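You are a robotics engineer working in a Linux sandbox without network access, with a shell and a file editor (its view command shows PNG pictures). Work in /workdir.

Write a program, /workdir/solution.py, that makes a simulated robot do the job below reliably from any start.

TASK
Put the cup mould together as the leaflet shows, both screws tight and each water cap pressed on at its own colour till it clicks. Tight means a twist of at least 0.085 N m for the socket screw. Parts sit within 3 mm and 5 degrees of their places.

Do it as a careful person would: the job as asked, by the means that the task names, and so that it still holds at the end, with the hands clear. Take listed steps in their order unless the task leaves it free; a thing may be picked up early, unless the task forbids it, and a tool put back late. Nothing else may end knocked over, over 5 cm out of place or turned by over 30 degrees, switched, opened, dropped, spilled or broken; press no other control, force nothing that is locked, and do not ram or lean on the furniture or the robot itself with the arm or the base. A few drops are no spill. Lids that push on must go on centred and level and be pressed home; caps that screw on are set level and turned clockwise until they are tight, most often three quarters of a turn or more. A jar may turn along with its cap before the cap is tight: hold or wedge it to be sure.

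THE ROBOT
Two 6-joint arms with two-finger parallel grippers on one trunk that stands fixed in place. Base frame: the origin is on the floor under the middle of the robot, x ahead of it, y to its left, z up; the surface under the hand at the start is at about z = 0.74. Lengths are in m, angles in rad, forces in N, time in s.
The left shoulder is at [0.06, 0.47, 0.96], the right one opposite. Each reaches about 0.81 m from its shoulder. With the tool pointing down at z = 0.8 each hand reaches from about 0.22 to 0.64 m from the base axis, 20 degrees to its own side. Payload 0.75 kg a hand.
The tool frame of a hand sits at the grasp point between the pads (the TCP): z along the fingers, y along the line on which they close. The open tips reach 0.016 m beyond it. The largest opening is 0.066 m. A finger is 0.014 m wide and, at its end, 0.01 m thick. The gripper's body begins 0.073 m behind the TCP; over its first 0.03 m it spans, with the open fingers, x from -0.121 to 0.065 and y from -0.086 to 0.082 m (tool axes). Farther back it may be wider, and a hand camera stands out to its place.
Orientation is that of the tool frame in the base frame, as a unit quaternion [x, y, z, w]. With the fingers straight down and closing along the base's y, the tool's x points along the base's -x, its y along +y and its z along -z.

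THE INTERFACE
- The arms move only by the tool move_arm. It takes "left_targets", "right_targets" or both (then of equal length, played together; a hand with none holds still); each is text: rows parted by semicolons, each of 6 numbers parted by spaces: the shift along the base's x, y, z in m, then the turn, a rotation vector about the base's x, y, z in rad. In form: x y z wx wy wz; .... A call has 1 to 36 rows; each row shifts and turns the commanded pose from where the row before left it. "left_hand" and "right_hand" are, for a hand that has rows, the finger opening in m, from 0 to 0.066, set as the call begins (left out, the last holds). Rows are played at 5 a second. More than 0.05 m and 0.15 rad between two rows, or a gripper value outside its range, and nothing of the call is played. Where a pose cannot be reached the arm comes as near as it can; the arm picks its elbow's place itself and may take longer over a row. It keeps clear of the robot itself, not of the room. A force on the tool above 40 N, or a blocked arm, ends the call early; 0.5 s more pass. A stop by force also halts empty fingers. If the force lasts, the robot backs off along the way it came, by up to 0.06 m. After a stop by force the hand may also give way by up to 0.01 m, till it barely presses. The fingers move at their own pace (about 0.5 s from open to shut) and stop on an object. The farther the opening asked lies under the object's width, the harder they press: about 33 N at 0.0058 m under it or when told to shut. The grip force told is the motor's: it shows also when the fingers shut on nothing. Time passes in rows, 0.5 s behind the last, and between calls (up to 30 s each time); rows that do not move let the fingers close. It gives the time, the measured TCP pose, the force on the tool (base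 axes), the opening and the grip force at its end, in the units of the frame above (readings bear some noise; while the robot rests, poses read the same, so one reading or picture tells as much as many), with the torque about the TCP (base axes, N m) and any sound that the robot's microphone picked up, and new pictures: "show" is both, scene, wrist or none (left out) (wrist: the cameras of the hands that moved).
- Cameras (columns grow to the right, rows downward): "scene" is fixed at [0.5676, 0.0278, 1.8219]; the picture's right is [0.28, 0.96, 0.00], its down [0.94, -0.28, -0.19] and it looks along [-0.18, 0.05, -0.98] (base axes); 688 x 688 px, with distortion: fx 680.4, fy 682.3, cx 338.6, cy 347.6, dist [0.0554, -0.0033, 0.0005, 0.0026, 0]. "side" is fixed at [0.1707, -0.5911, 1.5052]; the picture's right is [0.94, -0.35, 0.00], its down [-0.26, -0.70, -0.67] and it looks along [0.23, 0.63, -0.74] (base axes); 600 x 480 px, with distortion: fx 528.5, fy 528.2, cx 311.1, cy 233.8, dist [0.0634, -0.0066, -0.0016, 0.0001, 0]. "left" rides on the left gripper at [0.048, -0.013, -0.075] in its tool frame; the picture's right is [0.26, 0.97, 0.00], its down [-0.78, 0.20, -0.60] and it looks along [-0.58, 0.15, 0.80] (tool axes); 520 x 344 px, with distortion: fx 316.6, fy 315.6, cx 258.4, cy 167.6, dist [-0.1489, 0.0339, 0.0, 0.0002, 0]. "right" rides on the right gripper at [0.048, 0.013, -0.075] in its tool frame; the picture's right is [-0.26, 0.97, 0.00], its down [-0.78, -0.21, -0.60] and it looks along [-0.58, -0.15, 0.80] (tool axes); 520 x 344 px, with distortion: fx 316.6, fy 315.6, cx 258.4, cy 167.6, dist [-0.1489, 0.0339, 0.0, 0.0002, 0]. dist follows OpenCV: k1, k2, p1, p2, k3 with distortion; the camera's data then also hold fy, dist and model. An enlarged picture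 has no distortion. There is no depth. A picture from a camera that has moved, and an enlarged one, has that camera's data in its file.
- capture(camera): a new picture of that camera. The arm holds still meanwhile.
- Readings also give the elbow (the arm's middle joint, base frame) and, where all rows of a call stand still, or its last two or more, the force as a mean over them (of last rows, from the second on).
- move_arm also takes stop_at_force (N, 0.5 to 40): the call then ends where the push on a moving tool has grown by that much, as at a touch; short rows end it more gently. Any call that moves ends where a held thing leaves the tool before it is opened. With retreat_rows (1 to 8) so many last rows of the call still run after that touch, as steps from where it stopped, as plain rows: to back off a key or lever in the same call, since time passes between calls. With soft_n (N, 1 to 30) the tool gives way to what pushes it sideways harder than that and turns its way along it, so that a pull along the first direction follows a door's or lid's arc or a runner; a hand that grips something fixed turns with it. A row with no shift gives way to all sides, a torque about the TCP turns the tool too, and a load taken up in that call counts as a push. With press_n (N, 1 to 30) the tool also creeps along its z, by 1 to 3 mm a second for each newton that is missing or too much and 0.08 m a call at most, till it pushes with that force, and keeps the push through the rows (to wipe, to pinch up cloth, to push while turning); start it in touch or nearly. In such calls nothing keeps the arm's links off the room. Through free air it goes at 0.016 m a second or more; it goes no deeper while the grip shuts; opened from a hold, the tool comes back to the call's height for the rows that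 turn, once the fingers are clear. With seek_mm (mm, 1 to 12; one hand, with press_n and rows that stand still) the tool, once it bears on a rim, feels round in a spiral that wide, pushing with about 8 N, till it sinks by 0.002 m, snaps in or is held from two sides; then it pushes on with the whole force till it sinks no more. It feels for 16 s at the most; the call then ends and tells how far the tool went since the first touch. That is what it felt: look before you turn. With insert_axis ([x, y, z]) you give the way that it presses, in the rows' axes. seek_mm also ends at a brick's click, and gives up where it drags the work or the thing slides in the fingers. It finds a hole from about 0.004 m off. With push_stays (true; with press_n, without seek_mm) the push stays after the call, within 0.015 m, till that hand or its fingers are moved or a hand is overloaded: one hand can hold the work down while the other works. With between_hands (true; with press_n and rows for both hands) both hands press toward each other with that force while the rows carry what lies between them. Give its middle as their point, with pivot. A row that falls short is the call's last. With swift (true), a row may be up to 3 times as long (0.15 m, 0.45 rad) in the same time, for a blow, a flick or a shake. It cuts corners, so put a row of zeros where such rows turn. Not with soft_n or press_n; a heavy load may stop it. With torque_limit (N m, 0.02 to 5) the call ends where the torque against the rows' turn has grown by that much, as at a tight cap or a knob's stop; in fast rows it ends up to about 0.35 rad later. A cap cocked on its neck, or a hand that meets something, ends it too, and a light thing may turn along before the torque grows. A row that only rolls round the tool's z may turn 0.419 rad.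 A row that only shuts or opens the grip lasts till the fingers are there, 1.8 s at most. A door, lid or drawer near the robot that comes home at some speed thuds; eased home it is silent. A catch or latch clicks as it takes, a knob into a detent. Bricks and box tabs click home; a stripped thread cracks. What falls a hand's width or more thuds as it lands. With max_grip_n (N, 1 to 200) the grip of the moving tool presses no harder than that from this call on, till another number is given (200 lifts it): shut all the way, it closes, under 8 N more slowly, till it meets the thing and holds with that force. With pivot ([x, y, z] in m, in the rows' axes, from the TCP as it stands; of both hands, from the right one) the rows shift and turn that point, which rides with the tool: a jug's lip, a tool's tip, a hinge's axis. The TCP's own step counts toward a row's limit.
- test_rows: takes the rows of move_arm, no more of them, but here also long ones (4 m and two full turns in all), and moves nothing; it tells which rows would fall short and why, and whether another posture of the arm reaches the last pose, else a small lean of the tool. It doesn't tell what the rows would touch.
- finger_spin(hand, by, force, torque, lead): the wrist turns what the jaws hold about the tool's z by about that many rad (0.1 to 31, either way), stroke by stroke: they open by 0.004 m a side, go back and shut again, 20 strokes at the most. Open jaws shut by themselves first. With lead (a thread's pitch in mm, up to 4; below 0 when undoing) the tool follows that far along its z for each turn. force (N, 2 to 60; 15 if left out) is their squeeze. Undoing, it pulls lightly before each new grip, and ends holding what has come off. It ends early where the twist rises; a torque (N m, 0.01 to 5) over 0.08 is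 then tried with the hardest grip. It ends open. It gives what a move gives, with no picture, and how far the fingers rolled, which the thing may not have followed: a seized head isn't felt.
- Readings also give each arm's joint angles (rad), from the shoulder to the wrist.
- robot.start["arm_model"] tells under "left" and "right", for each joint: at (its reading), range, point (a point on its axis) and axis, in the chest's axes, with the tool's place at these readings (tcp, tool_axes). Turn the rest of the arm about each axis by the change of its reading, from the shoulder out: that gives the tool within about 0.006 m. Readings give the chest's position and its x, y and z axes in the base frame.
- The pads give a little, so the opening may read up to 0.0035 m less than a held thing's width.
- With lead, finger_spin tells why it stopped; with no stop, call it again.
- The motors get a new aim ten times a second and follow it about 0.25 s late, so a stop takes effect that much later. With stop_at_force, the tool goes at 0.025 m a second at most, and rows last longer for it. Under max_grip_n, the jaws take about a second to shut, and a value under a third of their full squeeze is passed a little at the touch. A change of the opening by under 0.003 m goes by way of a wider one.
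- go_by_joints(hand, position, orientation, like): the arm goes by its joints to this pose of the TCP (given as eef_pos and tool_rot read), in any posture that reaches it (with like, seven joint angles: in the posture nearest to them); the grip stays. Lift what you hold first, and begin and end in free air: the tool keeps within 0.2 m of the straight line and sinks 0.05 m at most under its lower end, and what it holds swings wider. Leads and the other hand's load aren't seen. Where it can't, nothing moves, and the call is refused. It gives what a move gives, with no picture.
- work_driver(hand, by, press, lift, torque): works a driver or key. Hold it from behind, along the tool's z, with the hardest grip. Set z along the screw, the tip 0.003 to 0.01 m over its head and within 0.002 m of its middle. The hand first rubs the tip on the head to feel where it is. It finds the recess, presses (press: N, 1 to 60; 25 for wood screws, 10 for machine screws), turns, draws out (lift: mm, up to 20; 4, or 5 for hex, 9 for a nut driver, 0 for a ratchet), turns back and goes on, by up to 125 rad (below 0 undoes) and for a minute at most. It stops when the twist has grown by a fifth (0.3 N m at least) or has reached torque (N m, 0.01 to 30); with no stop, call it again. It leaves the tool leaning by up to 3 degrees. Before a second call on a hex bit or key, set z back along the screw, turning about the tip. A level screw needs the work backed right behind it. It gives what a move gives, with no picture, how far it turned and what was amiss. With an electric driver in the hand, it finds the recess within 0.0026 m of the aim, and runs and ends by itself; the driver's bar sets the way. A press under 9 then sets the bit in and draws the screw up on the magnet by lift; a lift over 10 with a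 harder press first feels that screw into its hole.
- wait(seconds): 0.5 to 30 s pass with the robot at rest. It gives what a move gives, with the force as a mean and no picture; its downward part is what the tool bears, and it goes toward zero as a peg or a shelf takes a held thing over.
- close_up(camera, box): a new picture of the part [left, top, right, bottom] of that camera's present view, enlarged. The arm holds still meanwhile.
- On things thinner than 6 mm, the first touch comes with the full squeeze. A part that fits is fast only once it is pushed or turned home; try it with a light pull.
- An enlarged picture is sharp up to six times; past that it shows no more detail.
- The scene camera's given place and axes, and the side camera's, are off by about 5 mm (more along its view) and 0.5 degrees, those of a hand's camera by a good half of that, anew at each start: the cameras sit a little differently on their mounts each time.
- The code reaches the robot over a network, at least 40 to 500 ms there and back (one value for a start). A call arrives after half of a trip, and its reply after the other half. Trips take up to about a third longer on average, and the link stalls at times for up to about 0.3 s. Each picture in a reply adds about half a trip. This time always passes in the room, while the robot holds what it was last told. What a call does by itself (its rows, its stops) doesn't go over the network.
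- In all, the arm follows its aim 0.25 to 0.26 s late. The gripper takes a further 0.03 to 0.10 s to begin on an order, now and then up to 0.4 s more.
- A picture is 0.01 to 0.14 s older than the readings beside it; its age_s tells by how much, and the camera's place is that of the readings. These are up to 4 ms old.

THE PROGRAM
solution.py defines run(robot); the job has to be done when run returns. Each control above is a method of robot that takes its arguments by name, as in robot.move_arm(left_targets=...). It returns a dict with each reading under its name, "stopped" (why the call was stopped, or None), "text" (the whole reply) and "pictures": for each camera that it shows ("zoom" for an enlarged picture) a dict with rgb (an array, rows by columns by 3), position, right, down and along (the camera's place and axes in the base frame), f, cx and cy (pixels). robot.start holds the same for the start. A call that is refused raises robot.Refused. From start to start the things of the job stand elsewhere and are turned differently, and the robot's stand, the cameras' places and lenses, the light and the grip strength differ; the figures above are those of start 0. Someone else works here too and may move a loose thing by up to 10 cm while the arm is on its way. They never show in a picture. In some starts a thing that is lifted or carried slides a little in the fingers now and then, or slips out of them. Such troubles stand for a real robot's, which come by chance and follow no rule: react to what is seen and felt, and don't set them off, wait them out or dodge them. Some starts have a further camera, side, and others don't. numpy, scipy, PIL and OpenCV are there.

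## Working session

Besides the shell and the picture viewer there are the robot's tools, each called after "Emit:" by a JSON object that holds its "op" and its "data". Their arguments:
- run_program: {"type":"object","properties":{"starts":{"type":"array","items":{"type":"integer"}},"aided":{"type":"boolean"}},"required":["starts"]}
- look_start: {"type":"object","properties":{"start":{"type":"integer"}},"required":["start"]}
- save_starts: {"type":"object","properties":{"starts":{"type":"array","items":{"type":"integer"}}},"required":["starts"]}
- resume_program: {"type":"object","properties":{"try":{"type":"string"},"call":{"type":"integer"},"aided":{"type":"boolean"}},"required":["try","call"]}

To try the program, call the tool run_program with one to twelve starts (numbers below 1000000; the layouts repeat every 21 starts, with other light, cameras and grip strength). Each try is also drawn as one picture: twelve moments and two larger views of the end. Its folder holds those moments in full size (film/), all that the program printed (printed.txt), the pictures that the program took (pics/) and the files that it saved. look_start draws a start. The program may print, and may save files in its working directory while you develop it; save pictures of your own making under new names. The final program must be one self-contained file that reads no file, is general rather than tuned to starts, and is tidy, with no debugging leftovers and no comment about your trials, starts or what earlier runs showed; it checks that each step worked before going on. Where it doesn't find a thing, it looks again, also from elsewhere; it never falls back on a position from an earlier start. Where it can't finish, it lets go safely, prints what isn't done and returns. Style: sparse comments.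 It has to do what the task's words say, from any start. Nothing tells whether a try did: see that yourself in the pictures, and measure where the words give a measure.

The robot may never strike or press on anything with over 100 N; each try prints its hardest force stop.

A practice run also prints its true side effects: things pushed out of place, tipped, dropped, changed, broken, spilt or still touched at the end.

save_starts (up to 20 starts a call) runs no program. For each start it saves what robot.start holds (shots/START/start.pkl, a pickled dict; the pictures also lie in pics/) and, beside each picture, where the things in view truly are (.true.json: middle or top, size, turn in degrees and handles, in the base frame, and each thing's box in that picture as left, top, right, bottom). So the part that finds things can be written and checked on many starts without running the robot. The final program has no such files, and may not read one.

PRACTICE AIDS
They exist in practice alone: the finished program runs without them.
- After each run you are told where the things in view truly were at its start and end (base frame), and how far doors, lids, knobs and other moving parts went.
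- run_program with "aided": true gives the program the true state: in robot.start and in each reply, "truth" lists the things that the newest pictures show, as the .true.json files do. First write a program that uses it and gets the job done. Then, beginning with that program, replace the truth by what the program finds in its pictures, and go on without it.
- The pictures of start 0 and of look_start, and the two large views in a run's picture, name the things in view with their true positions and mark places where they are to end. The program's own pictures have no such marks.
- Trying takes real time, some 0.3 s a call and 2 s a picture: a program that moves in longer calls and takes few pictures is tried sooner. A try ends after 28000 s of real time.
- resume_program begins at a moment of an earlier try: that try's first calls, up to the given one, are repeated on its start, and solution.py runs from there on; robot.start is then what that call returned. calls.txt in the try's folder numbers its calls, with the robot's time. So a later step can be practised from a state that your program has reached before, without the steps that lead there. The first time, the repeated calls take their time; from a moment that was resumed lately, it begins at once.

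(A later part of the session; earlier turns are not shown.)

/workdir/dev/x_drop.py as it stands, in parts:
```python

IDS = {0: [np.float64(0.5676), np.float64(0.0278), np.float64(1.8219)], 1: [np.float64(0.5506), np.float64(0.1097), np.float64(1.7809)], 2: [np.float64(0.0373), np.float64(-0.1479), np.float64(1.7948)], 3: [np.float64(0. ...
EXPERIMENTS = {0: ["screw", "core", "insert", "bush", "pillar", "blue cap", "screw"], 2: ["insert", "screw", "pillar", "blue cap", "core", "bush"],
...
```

Emit:
{"op": "run_program", "data": {"starts": [2,3,58,79,60,55,42,57,49,41], "aided": true}}

```text
start 2: the program ran to its end; ended at 863 s after 358 calls; force stops 0; side effects: none; picture: runs/029_start2/film.png
truly, at the start (base frame, m): blue stripper plate middle [0.28, 0.188, 0.745], turned -126.0 degrees; thick cavity plate middle [0.395, 0.244, 0.754], turned -90.0 degrees; black runner plate middle [0.523, 0.18, 0.747], turned 91.0 degrees; guide pillar middle [0.547, 0.03, 0.779], turned -90.0 degrees; copper core middle [0.568, -0.422, 0.767], turned -38.0 degrees; brass stripper ring middle [0.305, -0.435, 0.745], turned 146.0 degrees; steel cavity insert middle [0.299, -0.175, 0.76], turned 26.0 degrees; guide pillar middle [0.547, -0.015, 0.779], turned -90.0 degrees; copper core middle [0.486, -0.08, 0.767], turned -149.0 degrees; brass stripper ring middle [0.611, -0.106, 0.745], turned 89.0 degrees; steel cavity insert middle [0.291, -0.35, 0.76], turned 79.0 degrees; sprue bush middle [0.378, -0.296, 0.753], turned -166.0 degrees; wide locating ring middle [0.476, -0.477, 0.746], turned -97.0 degrees; socket screw middle [0.441, -0.24, 0.752], turned -78.0 degrees; socket screw middle [0.499, -0.283, 0.752], turned -34.0 degrees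; blue water cap middle [0.276, 0.046, 0.753], turned 91.0 degrees
truly, at the end (base frame, m): blue stripper plate middle [0.335, 0.179, 0.745], turned 90.0 degrees; thick cavity plate middle [0.415, 0.235, 0.754], turned -89.0 degrees; black runner plate middle [0.492, 0.175, 0.747], turned 90.0 degrees; guide pillar middle [0.547, 0.03, 0.779], turned -90.0 degrees; copper core middle [0.568, -0.422, 0.767], turned -38.0 degrees; brass stripper ring middle [0.305, -0.435, 0.745], turned 146.0 degrees; steel cavity insert middle [0.299, -0.175, 0.76], turned 26.0 degrees; guide pillar middle [0.547, -0.015, 0.779], turned -90.0 degrees; copper core middle [0.486, -0.08, 0.767], turned -149.0 degrees; brass stripper ring middle [0.611, -0.106, 0.745], turned 89.0 degrees; steel cavity insert middle [0.291, -0.35, 0.76], turned 79.0 degrees; sprue bush middle [0.378, -0.296, 0.753], turned -166.0 degrees; wide locating ring middle [0.476, -0.477, 0.746], turned -97.0 degrees; socket screw middle [0.441, -0.24, 0.752], turned -78.0 degrees; socket screw middle [0.499, -0.283, 0.752], turned -34.0 degrees; blue water cap middle [0.276, 0.046, 0.753], turned 91.0 degrees
[77 p29 221s 273r 50c] NOTE staged cavity [ 0. -0. -1.]
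[131 p42 356s 383r 62c] NOTE lies right cavity 0
[175 p54 461s 462r 71c] NOTE staged runner [-0.  1. -0.]
[225 p67 581s 546r 82c] NOTE lies right runner 0
[271 p79 679s 609r 92c] NOTE staged stripper [-0.  1.  0.]
[358 p96 863s 734r 112c] NOTE lies right stripper 0
[358 p96 863s 734r 112c] NOTE end

start 3: the program ran to its end; ended at 843 s after 333 calls; force stops 0; side effects: none; picture: runs/029_start3/film.png
truly, at the start (base frame, m): blue stripper plate middle [0.336, 0.367, 0.745], turned -65.0 degrees; thick cavity plate middle [0.575, 0.197, 0.754], turned 167.0 degrees; black runner plate middle [0.523, 0.352, 0.747], turned 48.0 degrees; guide pillar middle [0.597, 0.08, 0.779], turned -90.0 degrees; copper core middle [0.306, -0.347, 0.767], turned -80.0 degrees; brass stripper ring middle [0.505, -0.186, 0.745], turned -132.0 degrees; steel cavity insert middle [0.361, -0.214, 0.76], turned 115.0 degrees; guide pillar middle [0.597, 0.035, 0.779], turned -90.0 degrees; copper core middle [0.324, -0.276, 0.767], turned -4.0 degrees; brass stripper ring middle [0.642, -0.221, 0.745], turned 104.0 degrees; steel cavity insert middle [0.408, -0.356, 0.76], turned -63.0 degrees; sprue bush middle [0.417, -0.226, 0.753], turned 24.0 degrees; wide locating ring middle [0.35, -0.039, 0.746], turned -118.0 degrees; socket screw middle [0.553, -0.001, 0.752], turned -144.0 degrees; socket screw middle [0.549, -0.11, 0.752], turned -122.0 degrees; blue water cap middle [0.311, 0.147, 0.753], turned -133.0 degrees
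truly, at the end (base frame, m): blue stripper plate middle [0.336, 0.367, 0.745], turned -65.0 degrees; thick cavity plate middle [0.54, 0.182, 0.754], turned -1.0 degrees; black runner plate middle [0.576, 0.345, 0.747], turned -59.0 degrees; guide pillar middle [0.597, 0.08, 0.779], turned -90.0 degrees; copper core middle [0.306, -0.347, 0.767], turned -80.0 degrees; brass stripper ring middle [0.505, -0.186, 0.745], turned -132.0 degrees; steel cavity insert middle [0.361, -0.214, 0.76], turned 115.0 degrees; guide pillar middle [0.597, 0.035, 0.779], turned -90.0 degrees; copper core middle [0.324, -0.276, 0.767], turned -4.0 degrees; brass stripper ring middle [0.642, -0.221, 0.745], turned 104.0 degrees; steel cavity insert middle [0.408, -0.356, 0.76], turned -63.0 degrees; sprue bush middle [0.417, -0.226, 0.753], turned 24.0 degrees; wide locating ring middle [0.35, -0.039, 0.746], turned -118.0 degrees; socket screw middle [0.553, -0.001, 0.752], turned -144.0 degrees; socket screw middle [0.549, -0.11, 0.752], turned -122.0 degrees; blue water cap middle [0.311, 0.147, 0.753], turned -133.0 degrees
[80 p33 236s 280r 49c] NOTE staged runner [ 0. -0. -1.]
[128 p46 356s 395r 62c] NOTE lies right runner 0
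[179 p58 475s 489r 74c] NOTE staged cavity [-0. -1.  0.]
[233 p72 610s 580r 89c] NOTE lies right cavity 0
[282 p84 720s 650r 100c] NOTE staged cavity [ 0. -0. -1.]
[333 p97 843s 738r 113c] NOTE lies right cavity 0
[333 p97 843s 738r 113c] NOTE end

start 58: the program ran to its end; ended at 1571 s after 723 calls; force stops 0; side effects: none; picture: runs/029_start58/film.png
truly, at the start (base frame, m): blue stripper plate middle [0.427, 0.342, 0.745], turned 101.0 degrees; thick cavity plate middle [0.484, 0.198, 0.754], turned -1.0 degrees; black runner plate middle [0.616, 0.42, 0.747], turned 107.0 degrees; guide pillar middle [0.597, 0.13, 0.779], turned -90.0 degrees; copper core middle [0.506, -0.229, 0.767], turned 92.0 degrees; brass stripper ring middle [0.471, -0.142, 0.745], turned 92.0 degrees; steel cavity insert middle [0.285, 0.019, 0.76], turned -77.0 degrees; guide pillar middle [0.597, 0.085, 0.779], turned -90.0 degrees; copper core middle [0.349, -0.026, 0.767], turned 49.0 degrees; brass stripper ring middle [0.53, -0.324, 0.745], turned -145.0 degrees; steel cavity insert middle [0.316, -0.225, 0.76], turned 90.0 degrees; sprue bush middle [0.41, 0.065, 0.765], turned 43.0 degrees; wide locating ring middle [0.327, -0.156, 0.746], turned 6.0 degrees; socket screw middle [0.618, 0.022, 0.752], turned 158.0 degrees; socket screw middle [0.553, 0.037, 0.752], turned 151.0 degrees; blue water cap middle [0.363, 0.172, 0.753], turned 168.0 degrees
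truly, at the end (base frame, m): blue stripper plate middle [0.46, 0.03, 0.777], turned 90.0 degrees; thick cavity plate middle [0.46, 0.031, 0.796], turned -90.0 degrees; black runner plate middle [0.46, 0.031, 0.817], turned 90.0 degrees; guide pillar middle [0.46, 0.103, 0.787], turned -102.0 degrees; copper core middle [0.46, 0.0, 0.779], turned 104.0 degrees; brass stripper ring middle [0.46, 0.06, 0.777], turned 69.0 degrees; steel cavity insert middle [0.46, 0.061, 0.802], turned -67.0 degrees; guide pillar middle [0.46, -0.041, 0.787], turned -124.0 degrees; copper core middle [0.46, 0.06, 0.779], turned 58.0 degrees; brass stripper ring middle [0.46, 0.0, 0.777], turned -117.0 degrees; steel cavity insert middle [0.46, 0.001, 0.802], turned 139.0 degrees; sprue bush middle [0.41, 0.065, 0.765], turned 43.0 degrees; wide locating ring middle [0.327, -0.156, 0.746], turned 6.0 degrees; socket screw middle [0.617, 0.032, 0.744], turned 177.0 degrees; socket screw middle [0.442, 0.088, 0.822], turned 166.0 degrees; blue water cap middle [0.363, 0.172, 0.753], turned 168.0 degrees
Gave up: no way to reach the screw. Not done: fitting the screw, fitting the bush, fitting the collar, fitting the red cap, fitting the blue cap, tightening the screws.
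[660 p224 1399s 1468r 300c] NOTE examined screw False 0.35 [0.6227 0.0326 0.7443] [0.   0.99 0.11]
[660 p224 1399s 1468r 301c] TROUBLE no way to reach the screw
[680 p238 1455s 1519r 316c] NOTE examined screw False 0.42 [0.6227 0.0318 0.7443] [0.   0.99 0.11]
[680 p238 1455s 1519r 316c] TROUBLE no way to reach the screw
[700 p252 1501s 1573r 344c] NOTE examined screw False 0.39 [0.622  0.0321 0.7443] [0.14 0.98 0.11]
[700 p252 1501s 1573r 344c] TROUBLE no way to reach the screw
[720 p266 1557s 1620r 361c] NOTE examined screw False 0.42 [0.623  0.0313 0.7443] [0.   0.99 0.11]
[720 p266 1557s 1621r 362c] TROUBLE no way to reach the screw
[720 p266 1557s 1621r 362c] NOTE gave up: no way to reach the screw
[723 p266 1571s 1625r 362c] NOTE end

start 79: the program ran to its end; ended at 1865 s after 822 calls; force stops 2, the hardest at 48 N; side effects: none; picture: runs/029_start79/film.png
truly, at the start (base frame, m): blue stripper plate middle [0.427, 0.342, 0.745], turned 101.0 degrees; thick cavity plate middle [0.484, 0.198, 0.754], turned -1.0 degrees; black runner plate middle [0.616, 0.42, 0.747], turned 107.0 degrees; guide pillar middle [0.597, 0.13, 0.779], turned -90.0 degrees; copper core middle [0.506, -0.229, 0.767], turned 92.0 degrees; brass stripper ring middle [0.471, -0.142, 0.745], turned 92.0 degrees; steel cavity insert middle [0.285, 0.019, 0.76], turned -77.0 degrees; guide pillar middle [0.597, 0.085, 0.779], turned -90.0 degrees; copper core middle [0.349, -0.026, 0.767], turned 49.0 degrees; brass stripper ring middle [0.53, -0.324, 0.745], turned -145.0 degrees; steel cavity insert middle [0.316, -0.225, 0.76], turned 90.0 degrees; sprue bush middle [0.41, 0.065, 0.765], turned 43.0 degrees; wide locating ring middle [0.327, -0.156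, 0.746], turned 6.0 degrees; socket screw middle [0.618, 0.022, 0.752], turned 158.0 degrees; socket screw middle [0.553, 0.037, 0.752], turned 151.0 degrees; blue water cap middle [0.363, 0.172, 0.753], turned 168.0 degrees
truly, at the end (base frame, m): blue stripper plate middle [0.46, 0.03, 0.777], turned 90.0 degrees; thick cavity plate middle [0.461, 0.031, 0.796], turned -90.0 degrees; black runner plate middle [0.462, 0.031, 0.817], turned 90.0 degrees; guide pillar middle [0.46, 0.103, 0.787], turned -101.0 degrees; copper core middle [0.46, 0.0, 0.779], turned 103.0 degrees; brass stripper ring middle [0.46, 0.06, 0.777], turned 143.0 degrees; steel cavity insert middle [0.461, 0.061, 0.802], turned -67.0 degrees; guide pillar middle [0.461, -0.041, 0.787], turned -146.0 degrees; copper core middle [0.46, 0.06, 0.779], turned 64.0 degrees; brass stripper ring middle [0.46, 0.0, 0.777], turned -119.0 degrees; steel cavity insert middle [0.462, 0.001, 0.802], turned 155.0 degrees; sprue bush middle [0.41, 0.065, 0.765], turned 43.0 degrees; wide locating ring middle [0.327, -0.156, 0.746], turned 6.0 degrees; socket screw middle [0.548, -0.006, 0.744], turned -164.0 degrees; socket screw middle [0.444, 0.088, 0.822], turned 171.0 degrees; blue water cap middle [0.363, 0.172, 0.753], turned 168.0 degrees
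Gave up: no way to reach the screw. Not done: fitting the screw, fitting the bush, fitting the collar, fitting the red cap, fitting the blue cap, tightening the screws.
[727 p247 1626s 1675r 279c] NOTE not settled [ 10.8  -7.1   7.2  17.3 -21.5 -66.8]
[745 p247 1659s 1732r 279c] TROUBLE the right arm was stopped: stopped in row 4 (right hand): the force on the tool passed its limit at 44
[770 p263 1726s 1799r 305c] NOTE examined screw True 0.47 [ 0.5421 -0.0004  0.7443] [-0.12 -0.99  0.11]
[770 p263 1726s 1800r 305c] TROUBLE no way to reach the screw
[795 p279 1790s 1855r 329c] NOTE examined screw True 0.45 [ 0.5422 -0.0004  0.7443] [-0.12 -0.99  0.11]
[795 p279 1790s 1856r 330c] TROUBLE no way to reach the screw
[820 p295 1852s 1914r 352c] NOTE examined screw True 0.45 [ 0.5418 -0.0005  0.7443] [-0.14 -0.98  0.11]
[820 p295 1852s 1915r 352c] TROUBLE no way to reach the screw
[820 p295 1852s 1915r 352c] NOTE gave up: no way to reach the screw
[822 p295 1865s 1921r 352c] NOTE end

start 60: the program ran to its end; ended at 1688 s after 824 calls; force stops 5, the hardest at 51 N; side effects: none; picture: runs/029_start60/film.png
truly, at the start (base frame, m): blue stripper plate middle [0.378, 0.432, 0.745], turned -69.0 degrees; thick cavity plate middle [0.508, 0.463, 0.754], turned -95.0 degrees; black runner plate middle [0.68, 0.46, 0.747], turned 9.0 degrees; guide pillar middle [0.647, 0.23, 0.779], turned -90.0 degrees; copper core middle [0.432, 0.086, 0.767], turned 95.0 degrees; brass stripper ring middle [0.594, -0.04, 0.745], turned 88.0 degrees; steel cavity insert middle [0.499, -0.156, 0.76], turned -153.0 degrees; guide pillar middle [0.647, 0.185, 0.779], turned -90.0 degrees; copper core middle [0.381, -0.1, 0.767], turned 128.0 degrees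; brass stripper ring middle [0.412, 0.011, 0.745], turned -33.0 degrees; steel cavity insert middle [0.449, -0.066, 0.76], turned -162.0 degrees; sprue bush middle [0.71, 0.317, 0.753], turned -117.0 degrees; wide locating ring middle [0.388, 0.261, 0.746], turned -100.0 degrees; socket screw middle [0.601, 0.187, 0.752], turned -41.0 degrees; socket screw middle [0.619, 0.092, 0.752], turned -45.0 degrees; blue water cap middle [0.484, 0.336, 0.753], turned 99.0 degrees
truly, at the end (base frame, m): blue stripper plate middle [0.51, 0.131, 0.777], turned -90.0 degrees; thick cavity plate middle [0.509, 0.131, 0.796], turned 90.0 degrees; black runner plate middle [0.509, 0.132, 0.817], turned -90.0 degrees; guide pillar middle [0.509, 0.203, 0.787], turned -101.0 degrees; copper core middle [0.51, 0.16, 0.779], turned 110.0 degrees; brass stripper ring middle [0.509, 0.1, 0.777], turned 133.0 degrees; steel cavity insert middle [0.508, 0.101, 0.802], turned 165.0 degrees; guide pillar middle [0.509, 0.059, 0.787], turned -138.0 degrees; copper core middle [0.51, 0.1, 0.779], turned 152.0 degrees; brass stripper ring middle [0.51, 0.161, 0.777], turned -21.0 degrees; steel cavity insert middle [0.508, 0.161, 0.802], turned -135.0 degrees; sprue bush middle [0.71, 0.317, 0.753], turned -117.0 degrees; wide locating ring middle [0.388, 0.261, 0.746], turned -100.0 degrees; socket screw middle [0.492, 0.188, 0.822], turned -45.0 degrees; socket screw middle [0.605, 0.074, 0.744], turned 157.0 degrees; blue water cap middle [0.484, 0.336, 0.753], turned 99.0 degrees
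Gave up: no way to reach the screw. Not done: fitting the screw, fitting the bush, fitting the collar, fitting the red cap, fitting the blue cap, tightening the screws.
[747 p198 1496s 1320r 196c] NOTE examined screw True 0.46 [0.5954 0.0763 0.7443] [-0.37 -0.92  0.11]
[747 p198 1496s 1321r 197c] TROUBLE no way to reach the screw
[771 p215 1554s 1381r 219c] NOTE examined screw True 0.44 [0.5954 0.0773 0.7443] [-0.37 -0.92  0.11]
[771 p215 1554s 1382r 219c] TROUBLE no way to reach the screw
[795 p232 1613s 1454r 244c] NOTE examined screw True 0.46 [0.5954 0.0763 0.7443] [-0.37 -0.92  0.11]
[795 p232 1613s 1455r 244c] TROUBLE no way to reach the screw
[820 p249 1672s 1516r 267c] NOTE examined screw True 0.45 [0.5954 0.0763 0.7443] [-0.37 -0.92  0.11]
[820 p249 1672s 1517r 268c] TROUBLE no way to reach the screw
[820 p249 1672s 1517r 268c] NOTE gave up: no way to reach the screw
[824 p249 1688s 1524r 268c] NOTE end

start 55: the program ran to its end; ended at 2917 s after 1226 calls; force stops 0; side effects: none; picture: runs/029_start55/film.png
truly, at the start (base frame, m): blue stripper plate middle [0.401, 0.331, 0.745], turned 98.0 degrees; thick cavity plate middle [0.501, 0.523, 0.754], turned 88.0 degrees; black runner plate middle [0.676, 0.468, 0.747], turned -18.0 degrees; guide pillar middle [0.647, 0.23, 0.779], turned -90.0 degrees; copper core middle [0.636, -0.231, 0.767], turned 138.0 degrees; brass stripper ring middle [0.592, 0.121, 0.745], turned -49.0 degrees; steel cavity insert middle [0.343, -0.057, 0.76], turned 150.0 degrees; guide pillar middle [0.647, 0.185, 0.779], turned -90.0 degrees; copper core middle [0.353, -0.138, 0.767], turned -69.0 degrees; brass stripper ring middle [0.412, 0.018, 0.745], turned -59.0 degrees; steel cavity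 insert middle [0.414, -0.074, 0.76], turned 156.0 degrees; sprue bush middle [0.491, 0.353, 0.753], turned -124.0 degrees; wide locating ring middle [0.383, 0.153, 0.746], turned 123.0 degrees; socket screw middle [0.676, 0.152, 0.752], turned 176.0 degrees; socket screw middle [0.634, -0.032, 0.752], turned 138.0 degrees; blue water cap middle [0.33, 0.289, 0.753], turned 57.0 degrees
truly, at the end (base frame, m): blue stripper plate middle [0.51, 0.13, 0.777], turned 90.0 degrees; thick cavity plate middle [0.51, 0.13, 0.796], turned -91.0 degrees; black runner plate middle [0.51, 0.13, 0.817], turned -91.0 degrees; guide pillar middle [0.509, 0.058, 0.787], turned -102.0 degrees; copper core middle [0.51, 0.1, 0.779], turned -170.0 degrees; brass stripper ring middle [0.51, 0.16, 0.777], turned -65.0 degrees; steel cavity insert middle [0.51, 0.16, 0.802], turned 167.0 degrees; guide pillar middle [0.511, 0.202, 0.787], turned -102.0 degrees; copper core middle [0.51, 0.16, 0.779], turned -95.0 degrees; brass stripper ring middle [0.51, 0.1, 0.777], turned -46.0 degrees; steel cavity insert middle [0.51, 0.1, 0.802], turned 168.0 degrees; sprue bush middle [0.509, 0.13, 0.823], turned -148.0 degrees; wide locating ring middle [0.509, 0.131, 0.83], turned 129.0 degrees; socket screw middle [0.494, 0.187, 0.818], turned 120.0 degrees; socket screw middle [0.526, 0.072, 0.818], turned 116.0 degrees; blue water cap middle [0.474, 0.242, 0.766], turned 34.0 degrees
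[595 p159 1412s 1259r 150c] NOTE pecks screw runner 3
[714 p172 1693s 1610r 158c] TROUBLE the left arm was stopped: stopped in row 2 (left hand): the held thing left the tool; the commanded po
[772 p180 1810s 1706r 162c] NOTE seated 1499.0
[871 p193 2059s 1912r 169c] NOTE seated 1498.0
[943 p213 2241s 2040r 184c] NOTE pecks key screw 2
[948 p213 2256s 2060r 185c] NOTE twist 0.3 24.0
[1024 p234 2440s 2248r 204c] NOTE pecks key screw 4
[1031 p234 2460s 2269r 204c] NOTE twist 0.32 32.0
[1077 p247 2575s 2361r 213c] NOTE pecks key holder 1
[1226 p286 2917s 2639r 239c] NOTE end

start 42: the program ran to its end; ended at 2824 s after 1315 calls; force stops 1, the hardest at 40 N; side effects: none; picture: runs/029_start42/film.png
truly, at the start (base frame, m): blue stripper plate middle [0.368, 0.351, 0.745], turned -122.0 degrees; thick cavity plate middle [0.489, 0.409, 0.754], turned 83.0 degrees; black runner plate middle [0.637, 0.32, 0.747], turned -10.0 degrees; guide pillar middle [0.597, 0.13, 0.779], turned -90.0 degrees; copper core middle [0.644, -0.021, 0.767], turned -69.0 degrees; brass stripper ring middle [0.417, -0.334, 0.745], turned -136.0 degrees; steel cavity insert middle [0.394, -0.19, 0.76], turned -135.0 degrees; guide pillar middle [0.597, 0.085, 0.779], turned -90.0 degrees; copper core middle [0.505, -0.291, 0.767], turned -154.0 degrees; brass stripper ring middle [0.35, -0.086, 0.745], turned -11.0 degrees; steel cavity insert middle [0.285, 0.012, 0.76], turned -11.0 degrees; sprue bush middle [0.436, 0.209, 0.753], turned 20.0 degrees; wide locating ring middle [0.363, 0.005, 0.746], turned 148.0 degrees; socket screw middle [0.578, 0.049, 0.752], turned -61.0 degrees; socket screw middle [0.55, 0.013, 0.752], turned -140.0 degrees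; blue water cap middle [0.295, 0.174, 0.753], turned 72.0 degrees
truly, at the end (base frame, m): blue stripper plate middle [0.46, 0.03, 0.777], turned 90.0 degrees; thick cavity plate middle [0.459, 0.029, 0.796], turned 89.0 degrees; black runner plate middle [0.459, 0.03, 0.817], turned -91.0 degrees; guide pillar middle [0.46, 0.102, 0.787], turned -102.0 degrees; copper core middle [0.46, 0.06, 0.779], turned -16.0 degrees; brass stripper ring middle [0.46, 0.0, 0.777], turned -53.0 degrees; steel cavity insert middle [0.459, 0.0, 0.802], turned -106.0 degrees; guide pillar middle [0.459, -0.042, 0.787], turned -124.0 degrees; copper core middle [0.46, 0.0, 0.779], turned -164.0 degrees; brass stripper ring middle [0.46, 0.06, 0.777], turned 3.0 degrees; steel cavity insert middle [0.46, 0.059, 0.802], turned 5.0 degrees; sprue bush middle [0.459, 0.03, 0.823], turned 13.0 degrees; wide locating ring middle [0.459, 0.03, 0.83], turned 155.0 degrees; socket screw middle [0.476, -0.028, 0.818], turned -137.0 degrees; socket screw middle [0.443, 0.087, 0.818], turned -142.0 degrees; blue water cap middle [0.424, 0.142, 0.766], turned 74.0 degrees
[710 p173 1480s 1355r 168c] NOTE pecks screw runner 4
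[818 p187 1741s 1643r 176c] NOTE seated 1497.0
[961 p204 2046s 1911r 186c] NOTE seated 1499.0
[1047 p228 2229s 2060r 208c] NOTE pecks key screw 4
[1051 p228 2240s 2075r 208c] NOTE twist 0.42 20.0
[1084 p237 2325s 2145r 218c] NOTE pecks key screw 1
[1090 p237 2342s 2167r 218c] NOTE twist 0.28 28.0
[1135 p250 2440s 2246r 229c] NOTE pecks key holder 2
[1257 p279 2694s 2441r 250c] NOTE slow fit red cap 5
[1315 p295 2824s 2545r 261c] NOTE end

start 57: the program ran to its end; ended at 2821 s after 1279 calls; force stops 1, the hardest at 40 N; side effects: none; picture: runs/029_start57/film.png
truly, at the start (base frame, m): blue stripper plate middle [0.32, 0.274, 0.745], turned 70.0 degrees; thick cavity plate middle [0.441, 0.26, 0.754], turned -84.0 degrees; black runner plate middle [0.671, 0.319, 0.747], turned -110.0 degrees; guide pillar middle [0.597, 0.08, 0.779], turned -90.0 degrees; copper core middle [0.439, -0.281, 0.767], turned -91.0 degrees; brass stripper ring middle [0.391, -0.196, 0.745], turned -110.0 degrees; steel cavity insert middle [0.301, -0.283, 0.76], turned -81.0 degrees; guide pillar middle [0.597, 0.035, 0.779], turned -90.0 degrees; copper core middle [0.48, -0.338, 0.767], turned -138.0 degrees; brass stripper ring middle [0.294, -0.143, 0.745], turned 23.0 degrees; steel cavity insert middle [0.521, -0.209, 0.76], turned 58.0 degrees; sprue bush middle [0.63, -0.15, 0.753], turned 38.0 degrees; wide locating ring middle [0.341, -0.061, 0.746], turned -177.0 degrees; socket screw middle [0.576, -0.096, 0.752], turned 151.0 degrees; socket screw middle [0.537, -0.104, 0.752], turned 115.0 degrees; blue water cap middle [0.411, 0.126, 0.753], turned -98.0 degrees
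truly, at the end (base frame, m): blue stripper plate middle [0.46, -0.02, 0.777], turned 90.0 degrees; thick cavity plate middle [0.46, -0.021, 0.796], turned -91.0 degrees; black runner plate middle [0.459, -0.02, 0.817], turned 89.0 degrees; guide pillar middle [0.46, 0.052, 0.787], turned -80.0 degrees; copper core middle [0.46, -0.05, 0.779], turned -77.0 degrees; brass stripper ring middle [0.46, -0.05, 0.777], turned -103.0 degrees; steel cavity insert middle [0.459, -0.051, 0.802], turned -107.0 degrees; guide pillar middle [0.459, -0.092, 0.787], turned -124.0 degrees; copper core middle [0.46, 0.01, 0.779], turned -122.0 degrees; brass stripper ring middle [0.46, 0.01, 0.777], turned 53.0 degrees; steel cavity insert middle [0.46, 0.009, 0.802], turned 69.0 degrees; sprue bush middle [0.458, -0.02, 0.823], turned 123.0 degrees; wide locating ring middle [0.458, -0.02, 0.83], turned -169.0 degrees; socket screw middle [0.476, -0.078, 0.818], turned 112.0 degrees; socket screw middle [0.443, 0.036, 0.818], turned 63.0 degrees; blue water cap middle [0.424, 0.092, 0.766], turned -68.0 degrees
[676 p161 1418s 1278r 144c] NOTE pecks screw runner 1
[785 p175 1693s 1611r 151c] NOTE seated 1499.0
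[906 p192 1977s 1841r 161c] NOTE seated 1558.0
[958 p208 2102s 1968r 177c] NOTE pecks key screw 2
[961 p208 2112s 1979r 177c] NOTE twist 0.28 16.0
[1042 p229 2294s 2156r 195c] NOTE pecks key screw 4
[1050 p229 2314s 2180r 195c] NOTE twist 0.3 36.0
[1107 p246 2439s 2281r 209c] NOTE pecks key holder 3
[1201 p265 2651s 2427r 222c] NOTE not settled [ 1.2  0.3  1.9 12.6 -4.7  4.9]
[1279 p282 2821s 2557r 234c] NOTE end

start 49: the program ran to its end; ended at 3094 s after 1235 calls; force stops 0; side effects: none; picture: runs/029_start49/film.png
truly, at the start (base frame, m): blue stripper plate middle [0.312, 0.375, 0.745], turned -60.0 degrees; thick cavity plate middle [0.445, 0.293, 0.754], turned -89.0 degrees; black runner plate middle [0.578, 0.314, 0.747], turned -123.0 degrees; guide pillar middle [0.547, 0.08, 0.779], turned -90.0 degrees; copper core middle [0.361, -0.2, 0.767], turned 19.0 degrees; brass stripper ring middle [0.438, -0.19, 0.745], turned 107.0 degrees; steel cavity insert middle [0.487, -0.017, 0.76], turned -28.0 degrees; guide pillar middle [0.547, 0.035, 0.779], turned -90.0 degrees; copper core middle [0.547, -0.164, 0.767], turned -42.0 degrees; brass stripper ring middle [0.353, -0.313, 0.745], turned -166.0 degrees; steel cavity insert middle [0.596, -0.31, 0.76], turned 24.0 degrees; sprue bush middle [0.419, -0.32, 0.753], turned 161.0 degrees; wide locating ring middle [0.253, -0.083, 0.746], turned -116.0 degrees; socket screw middle [0.564, -0.105, 0.76], turned -104.0 degrees; socket screw middle [0.497, -0.207, 0.752], turned 125.0 degrees; blue water cap middle [0.342, 0.13, 0.753], turned 154.0 degrees
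truly, at the end (base frame, m): blue stripper plate middle [0.41, -0.02, 0.777], turned 90.0 degrees; thick cavity plate middle [0.409, -0.02, 0.796], turned -90.0 degrees; black runner plate middle [0.409, -0.021, 0.817], turned 90.0 degrees; guide pillar middle [0.41, 0.052, 0.787], turned -102.0 degrees; copper core middle [0.41, -0.05, 0.779], turned 17.0 degrees; brass stripper ring middle [0.41, 0.01, 0.777], turned 124.0 degrees; steel cavity insert middle [0.41, 0.01, 0.802], turned -6.0 degrees; guide pillar middle [0.409, -0.092, 0.787], turned -124.0 degrees; copper core middle [0.41, 0.01, 0.779], turned -56.0 degrees; brass stripper ring middle [0.41, -0.05, 0.777], turned -151.0 degrees; steel cavity insert middle [0.41, -0.05, 0.802], turned 75.0 degrees; sprue bush middle [0.409, -0.021, 0.823], turned -168.0 degrees; wide locating ring middle [0.41, -0.021, 0.83], turned -60.0 degrees; socket screw middle [0.392, 0.037, 0.818], turned -140.0 degrees; socket screw middle [0.426, -0.077, 0.818], turned 106.0 degrees; blue water cap middle [0.374, 0.092, 0.766], turned 154.0 degrees
[824 p236 2052s 1944r 275c] NOTE seated 1557.0
[923 p249 2309s 2148r 282c] NOTE seated 1496.0
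[979 p265 2456s 2263r 299c] NOTE pecks key screw 2
[983 p265 2468s 2277r 299c] NOTE twist 0.33 20.0
[1015 p274 2564s 2369r 310c] NOTE pecks key screw 1
[1018 p274 2575s 2381r 310c] NOTE twist 0.29 16.0
[1062 p287 2680s 2465r 322c] NOTE pecks key holder 2
[1115 p298 2817s 2574r 330c] TROUBLE the left arm was stopped: stopped in row 16 (left hand): the held thing left the tool; the commanded p
[1128 p305 2854s 2608r 342c] NOTE examined collar True 0.73 [ 0.2535 -0.0882  0.746 ] [0. 0. 1.]
[1235 p331 3094s 2817r 358c] NOTE end

start 41: the program ran to its end; ended at 2457 s after 1162 calls; force stops 0; side effects: none; picture: runs/029_start41/film.png
truly, at the start (base frame, m): blue stripper plate middle [0.291, 0.357, 0.745], turned -115.0 degrees; thick cavity plate middle [0.434, 0.159, 0.754], turned 6.0 degrees; black runner plate middle [0.545, 0.328, 0.747], turned -122.0 degrees; guide pillar middle [0.547, 0.08, 0.779], turned -90.0 degrees; copper core middle [0.441, -0.19, 0.767], turned -151.0 degrees; brass stripper ring middle [0.263, -0.211, 0.745], turned 117.0 degrees; steel cavity insert middle [0.286, -0.357, 0.76], turned 157.0 degrees; guide pillar middle [0.547, 0.035, 0.779], turned -90.0 degrees; copper core middle [0.625, -0.081, 0.767], turned -97.0 degrees; brass stripper ring middle [0.336, -0.204, 0.745], turned -94.0 degrees; steel cavity insert middle [0.473, -0.398, 0.76], turned 11.0 degrees; sprue bush middle [0.601, 0.03, 0.753], turned -32.0 degrees; wide locating ring middle [0.274, -0.033, 0.746], turned 114.0 degrees; socket screw middle [0.497, -0.006, 0.752], turned 122.0 degrees; socket screw middle [0.494, -0.038, 0.752], turned -95.0 degrees; blue water cap middle [0.336, -0.07, 0.753], turned 20.0 degrees
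truly, at the end (base frame, m): blue stripper plate middle [0.41, -0.02, 0.777], turned -90.0 degrees; thick cavity plate middle [0.41, -0.021, 0.796], turned -91.0 degrees; black runner plate middle [0.411, -0.021, 0.817], turned 89.0 degrees; guide pillar middle [0.411, 0.052, 0.787], turned -102.0 degrees; copper core middle [0.41, -0.05, 0.779], turned -136.0 degrees; brass stripper ring middle [0.41, -0.05, 0.777], turned -167.0 degrees; steel cavity insert middle [0.41, -0.051, 0.802], turned -172.0 degrees; guide pillar middle [0.41, -0.092, 0.787], turned -124.0 degrees; copper core middle [0.41, 0.01, 0.779], turned -59.0 degrees; brass stripper ring middle [0.41, 0.01, 0.777], turned -103.0 degrees; steel cavity insert middle [0.411, 0.009, 0.802], turned 47.0 degrees; sprue bush middle [0.411, -0.02, 0.823], turned -70.0 degrees; wide locating ring middle [0.411, -0.02, 0.83], turned 179.0 degrees; socket screw middle [0.426, -0.078, 0.818], turned 55.0 degrees; socket screw middle [0.394, 0.036, 0.818], turned -167.0 degrees; blue water cap middle [0.374, 0.092, 0.766], turned -25.0 degrees
[582 p163 1206s 1160r 165c] NOTE pecks screw runner 1
[682 p177 1440s 1486r 175c] NOTE seated 1498.0
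[781 p190 1669s 1682r 182c] NOTE seated 1498.0
[850 p210 1823s 1824r 204c] NOTE pecks key screw 3
[854 p210 1834s 1844r 204c] NOTE twist 0.31 20.0
[885 p219 1914s 1925r 214c] NOTE pecks key screw 1
[889 p219 1924s 1937r 214c] NOTE twist 0.27 20.0
[982 p248 2092s 2068r 235c] NOTE pecks key holder 6
[1146 p287 2424s 2318r 259c] NOTE slow fit blue cap 4
[1162 p290 2456s 2339r 261c] NOTE end
```

```bash
cd /workdir; f=runs/029_start58/log.txt; n=$(grep -n "screw left\|screw right" $f | sed -n 2p | cut -d: -f1); grep -n "time for" $f | head; sed -n "$n,+45p" $f | sed 's/np.float64//g' | cut -c1-230
```

```text
95:[33 p18 97s 174r 36c]    time for screw {7: inf, 6: inf, 5: inf, 4: inf, 3: inf, 2: inf, 1: inf, 0: inf}
[517 p138 1019s 1006r 118c] screw left 42.0 [((11.8), (-0.39), 0.016, 0.055, 0.036, 0.0), ((1.6), (-1.44), 0.019, 0.055, 0.025, 0.0)] [0.6225 0.0215 0.74  ] [0.48 0.34 0.74] False
[519 p139 1025s 1009r 118c]    locate 171 0.92 [ 1.1  0.5  0.9  0.1 -0.6 -0. ] 3.7
[519 p139 1025s 1009r 118c]    seen screw 0.57 [-1.6  0.2 -0. ]
[521 p140 1028s 1011r 119c]    locate 236 0.94 [ 0.5 -0.4 -0.4  0.6  1.9 -1.7] 3.7
[521 p140 1028s 1011r 119c]    seen screw 0.5 [1.4 0.1 0. ]
[521 p140 1028s 1011r 119c]    room 1.2 4.0 [ 3.1 -0.2  2.7]
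[533 p140 1048s 1019r 119c]    at grasp [  0.7   0.2   0.    1.6 -16.3  18.6]
[535 p140 1050s 1020r 119c]    sunk [ -0.2  -0.3  -3.1   4.4 -16.2  21.9] [-0.8, -0.1, 2.9]
[536 p140 1051s 1021r 119c]    gripped 0.0001 21.6 [ -1.6  -0.4  -6.4   8.5 -10.3  15.7]
[536 p140 1051s 1021r 119c] TROUBLE the fingers missed the screw
[540 p141 1060s 1026r 119c]    locate 575 0.82 [-0.8 -1.8  0.7  6.5 -2.   1. ] 3.6
[540 p141 1060s 1026r 119c]    looking for ['screw']
[540 p141 1060s 1028r 120c]    spots 10
[540 p141 1060s 1028r 121c]    missing ['screw']
[549 p148 1070s 1039r 121c]    still there collar 0.86 1.0 [0. 0.]
[549 p148 1070s 1039r 121c]    still there red cap 0.75 1.0 [-0. -0.]
[549 p148 1070s 1039r 121c]    still there blue cap 0.73 1.0 [-0.  0.]
[549 p148 1070s 1039r 121c]    still there bush 0.78 1.0 [-0.  0.]
[549 p148 1070s 1039r 121c]    looking for ['screw']
[549 p148 1070s 1059r 132c]    spots 79
[549 p148 1070s 1059r 133c]    missing ['screw']
[551 p149 1093s 1079r 137c]    locate 564 0.92 [-0.7 -0.7  0.7 -0.9  1.7  0.5] 3.8
[554 p151 1097s 1082r 137c]    locate 588 0.87 [-0.8 -1.3  0.8 -1.1  2.7 -0.4] 3.8
[557 p153 1104s 1088r 138c]    locate 389 0.89 [-0.6 -0.9  0.5  5.2 -0.2  1.3] 3.6
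[558 p154 1104s 1112r 154c]    postures [(0.35, 0.1, 1.0, 0.1), (0.34, 0.0, 1.0, 0.1), (0.33, 0.1, 1.0, 0.1), (0.24, -0.1, 1.0, 0.1), (0.22, -0.2, -1.0, 0.1)]
[558 p154 1104s 1112r 154c] NOTE examined screw False 0.35 [0.622  0.0305 0.7428] [0.14 0.99 0.1 ]
[558 p154 1104s 1112r 154c]       TRUE {'name': 'socket screw', 'centre': [0.617, 0.032, 0.744], 'size': [0.01, 0.01, 0.024], 'yaw': 177.0, 'tilt': 82, 'foot_top_z': [0.736, 0.752]}
[558 p154 1104s 1112r 154c]       TRUE {'name': 'socket screw', 'centre': [0.442, 0.088, 0.822], 'size': [0.01, 0.01, 0.024], 'yaw': 166.0, 'tilt': 0, 'foot_top_z': [0.81, 0.834]}
[558 p154 1104s 1112r 155c] TROUBLE no way to reach the screw
[562 p155 1127s 1122r 156c]    locate 560 0.82 [-0.8 -1.1 -0.2  7.7 -0.6  2.5] 3.6
[562 p155 1127s 1122r 156c]    looking for ['screw']
[562 p155 1127s 1124r 157c]    spots 11
[562 p155 1127s 1124r 157c]    missing ['screw']
[570 p162 1136s 1135r 158c]    still there collar 0.86 1.0 [0. 0.]
[570 p162 1136s 1135r 158c]    still there red cap 0.75 1.0 [-0. -0.]
[570 p162 1136s 1135r 158c]    still there blue cap 0.73 1.0 [-0.  0.]
[570 p162 1136s 1135r 158c]    still there bush 0.78 1.0 [-0.  0.]
[570 p162 1136s 1135r 158c]    looking for ['screw']
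[570 p162 1136s 1147r 167c]    spots 82
[570 p162 1136s 1147r 167c]    missing ['screw']
[572 p163 1156s 1159r 170c]    locate 576 0.91 [-0.6 -0.2  1.2 -1.1 -0.2  0.9] 3.8
[575 p165 1160s 1165r 171c]    locate 587 0.88 [-0.4 -1.5  1.   0.4  0.9 -0.3] 3.8
[578 p167 1167s 1170r 171c]    locate 363 0.89 [-0.8 -1.2  1.4  2.9 -0.3  2. ] 3.6
[579 p168 1167s 1187r 184c]    postures [(0.39, 0.0, 1.0, 0.1), (0.38, 0.0, 1.0, 0.1), (0.36, 0.1, 1.0, 0.1), (0.3, -0.0, -0.9, -0.4), (0.26, -0.0, -0.8, -0.5)]
[579 p168 1167s 1187r 184c] NOTE examined screw False 0.39 [0.6229 0.0323 0.7434] [0.01 0.99 0.14]
[579 p168 1167s 1187r 184c]       TRUE {'name': 'socket screw', 'centre': [0.617, 0.032, 0.744], 'size': [0.01, 0.01, 0.024], 'yaw': 177.0, 'tilt': 82, 'foot_top_z': [0.736, 0.752]}
```

```bash
cd /workdir; f=runs/029_start60/log.txt; grep -n "time for\|TROUBLE\|screw left\|screw right\|room\|at grasp\|gripped\|sunk\|not settled\|examined" $f | sed 's/np.float64//g' | awk -F: '$1<30 || $1>400' | cut -c1-250 | head -70
```

```text
401:[321 p92 670s 606r 83c]    room 2.0 4.0 [-0.   2.1  2.2]
402:[325 p92 677s 609r 83c]    at grasp [  0.5   0.8   0.2  -5.2 -11.6  -5.6]
403:[326 p92 678s 610r 83c]    gripped 0.0169 32.7 [  0.7   1.    0.4  -3.8 -11.   -7. ]
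454:[370 p103 762s 681r 88c]    room 2.0 3.5 [ 2.3 -2.9  1.5]
455:[379 p103 776s 687r 89c]    at grasp [-0.3  0.8 -0.2 14.4 13.9  6.2]
456:[380 p103 777s 688r 89c]    gripped 0.0167 33.1 [-0.4 -0.3 -0.5  8.3 13.8  6.1]
492:[409 p111 826s 744r 95c]    room 4.0 4.0 [0. 0. 0.]
493:[413 p111 833s 747r 95c]    at grasp [ 0.1 -0.  -0.6 -5.2 -9.8  2. ]
494:[414 p111 834s 747r 95c]    gripped 0.0518 33.3 [  0.3   1.   -1.6  -4.3 -10.5  -2.5]
520:[434 p117 869s 783r 101c] screw left 29.0 [((12.7), (-1.04), 0.016, 0.055, 0.036, 0.0), ((1.5), (0.92), 0.024, 0.055, 0.025, 0.0)] [0.6081 0.0934 0.74  ] [0.5163 0.0741 0.81  ] True
525:[438 p119 879s 790r 102c]    room 0.7 2.0 [-1.3  0.3 -0.5]
527:[452 p119 901s 800r 102c] TROUBLE the left arm was stopped: stopped in row 3 (left hand): the force on the tool passed its limit at 51 N (the readings are from after the stop); the commanded pose is now the measured one
538:[466 p126 933s 826r 108c] NOTE examined screw True 0.49 [0.6083 0.0942 0.752 ] [0. 0. 1.]
541:[466 p126 933s 827r 110c] screw left 8.0 [((0.4), (-0.52), 0.024, 0.055, 0.036, 0.0), ((1.5), (1.05), 0.024, 0.055, 0.025, 0.0)] [0.5901 0.1885 0.74  ] [0.482 0.188 0.81 ] True
546:[470 p128 946s 834r 111c]    room 4.0 4.0 [0. 0. 0.]
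547:[476 p128 956s 838r 111c]    at grasp [ 0.1 -0.3  0.8  3.2 -4.9  3.8]
548:[477 p128 957s 838r 111c]    gripped 0.0089 32.9 [-0.3  0.3  2.1  7.2 -1.3  3.2]
592:[524 p143 1055s 954r 122c] screw left 22.0 [((12.6), (-0.78), 0.016, 0.055, 0.036, 0.0), ((1.5), (0.92), 0.024, 0.055, 0.025, 0.0)] [0.6083 0.0942 0.74  ] [0.5163 0.0741 0.81  ] True
597:[528 p145 1062s 960r 123c]    room 1.2 1.2 [0. 0. 0.]
598:[542 p145 1081s 970r 123c] NOTE not settled [ -0.4   0.5   1.9 -16.1 -21.    8.5]
600:[560 p145 1107s 987r 124c] TROUBLE the left arm was stopped: stopped in row 4 (left hand): the force on the tool passed its limit at 40 N (the readings are from after the stop); the commanded pose is now the measured one
610:[574 p152 1139s 1019r 131c] NOTE examined screw True 0.45 [0.6089 0.095  0.752 ] [0. 0. 1.]
613:[574 p152 1139s 1019r 131c] screw left 22.0 [((21.5), (-0.84), 0.016, 0.055, 0.036, 0.0), ((4.5), (0.92), 0.024, 0.055, 0.025, 0.0)] [0.6089 0.095  0.74  ] [0.5163 0.0741 0.81  ] True
618:[578 p154 1151s 1029r 132c]    room 0.9 1.2 [ 0.7 -0.7  0.4]
619:[597 p154 1180s 1044r 133c] NOTE not settled [  2.1  -1.7   4.3 -14.9 -34.4   6. ]
621:[613 p154 1205s 1057r 133c] TROUBLE the left arm was stopped: stopped in row 5 (left hand): the force on the tool passed its limit at 41 N (the readings are from after the stop); the commanded pose is now the measured one
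631:[627 p161 1238s 1085r 142c] NOTE examined screw True 0.49 [0.6093 0.0937 0.752 ] [0. 0. 1.]
634:[627 p161 1238s 1085r 142c] screw left 29.0 [((16.5), (-1.1), 0.016, 0.055, 0.036, 0.0), ((10.5), (0.92), 0.024, 0.055, 0.025, 0.0)] [0.6093 0.0937 0.74  ] [0.5163 0.0741 0.81  ] True
639:[631 p163 1251s 1093r 143c]    room 2.1 2.3 [0. 0. 0.]
641:[648 p163 1278s 1106r 143c] TROUBLE the left arm was stopped: stopped in row 3 (left hand): the force on the tool passed its limit at 47 N (the readings are from after the stop); the commanded pose is now the measured one
651:[661 p170 1310s 1146r 154c] NOTE examined screw True 0.6 [0.6102 0.0921 0.752 ] [0. 0. 1.]
654:[661 p170 1310s 1147r 155c] screw left 22.0 [((28.8), (-0.91), 0.016, 0.055, 0.036, 0.0), ((13.5), (0.92), 0.024, 0.055, 0.025, 0.0)] [0.6102 0.0921 0.74  ] [0.5163 0.0741 0.81  ] True
659:[665 p172 1325s 1157r 156c]    room 2.2 3.0 [-1.1  1.5 -0.7]
661:[672 p172 1337s 1164r 156c] TROUBLE the left arm was stopped: stopped in row 3 (left hand): the force on the tool passed its limit at 41 N (the readings are from after the stop); the commanded pose is now the measured one
671:[686 p179 1373s 1197r 168c] NOTE examined screw True 0.44 [0.6091 0.0953 0.752 ] [0. 0. 1.]
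674:[686 p179 1373s 1198r 168c] screw left 29.0 [((25.2), (-0.97), 0.016, 0.055, 0.036, 0.0), ((7.5), (0.92), 0.024, 0.055, 0.025, 0.0)] [0.6091 0.0953 0.74  ] [0.5163 0.0741 0.81  ] True
679:[690 p181 1386s 1206r 169c]    room -0.2 1.1 [ 0.8 -2.7  1.5]
680:[704 p181 1406s 1216r 169c] NOTE not settled [  0.5  -2.    2.9  -1.2 -26.8  20.3]
681:[721 p181 1434s 1234r 169c]    at grasp [ -1.   -1.3   1.    1.2 -27.4  24.9]
682:[722 p181 1436s 1236r 169c]    gripped 0.0 24.4 [ -0.6   1.9  -4.9   0.8 -15.3  45.2]
683:[722 p181 1436s 1236r 169c] TROUBLE the fingers missed the screw
700:[747 p198 1496s 1320r 196c] NOTE examined screw True 0.46 [0.5954 0.0763 0.7443] [-0.37 -0.92  0.11]
703:[747 p198 1496s 1321r 197c] TROUBLE no way to reach the screw
720:[771 p215 1554s 1381r 219c] NOTE examined screw True 0.44 [0.5954 0.0773 0.7443] [-0.37 -0.92  0.11]
723:[771 p215 1554s 1382r 219c] TROUBLE no way to reach the screw
740:[795 p232 1613s 1454r 244c] NOTE examined screw True 0.46 [0.5954 0.0763 0.7443] [-0.37 -0.92  0.11]
743:[795 p232 1613s 1455r 244c] TROUBLE no way to reach the screw
760:[820 p249 1672s 1516r 267c] NOTE examined screw True 0.45 [0.5954 0.0763 0.7443] [-0.37 -0.92  0.11]
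763:[820 p249 1672s 1517r 268c] TROUBLE no way to reach the screw
```

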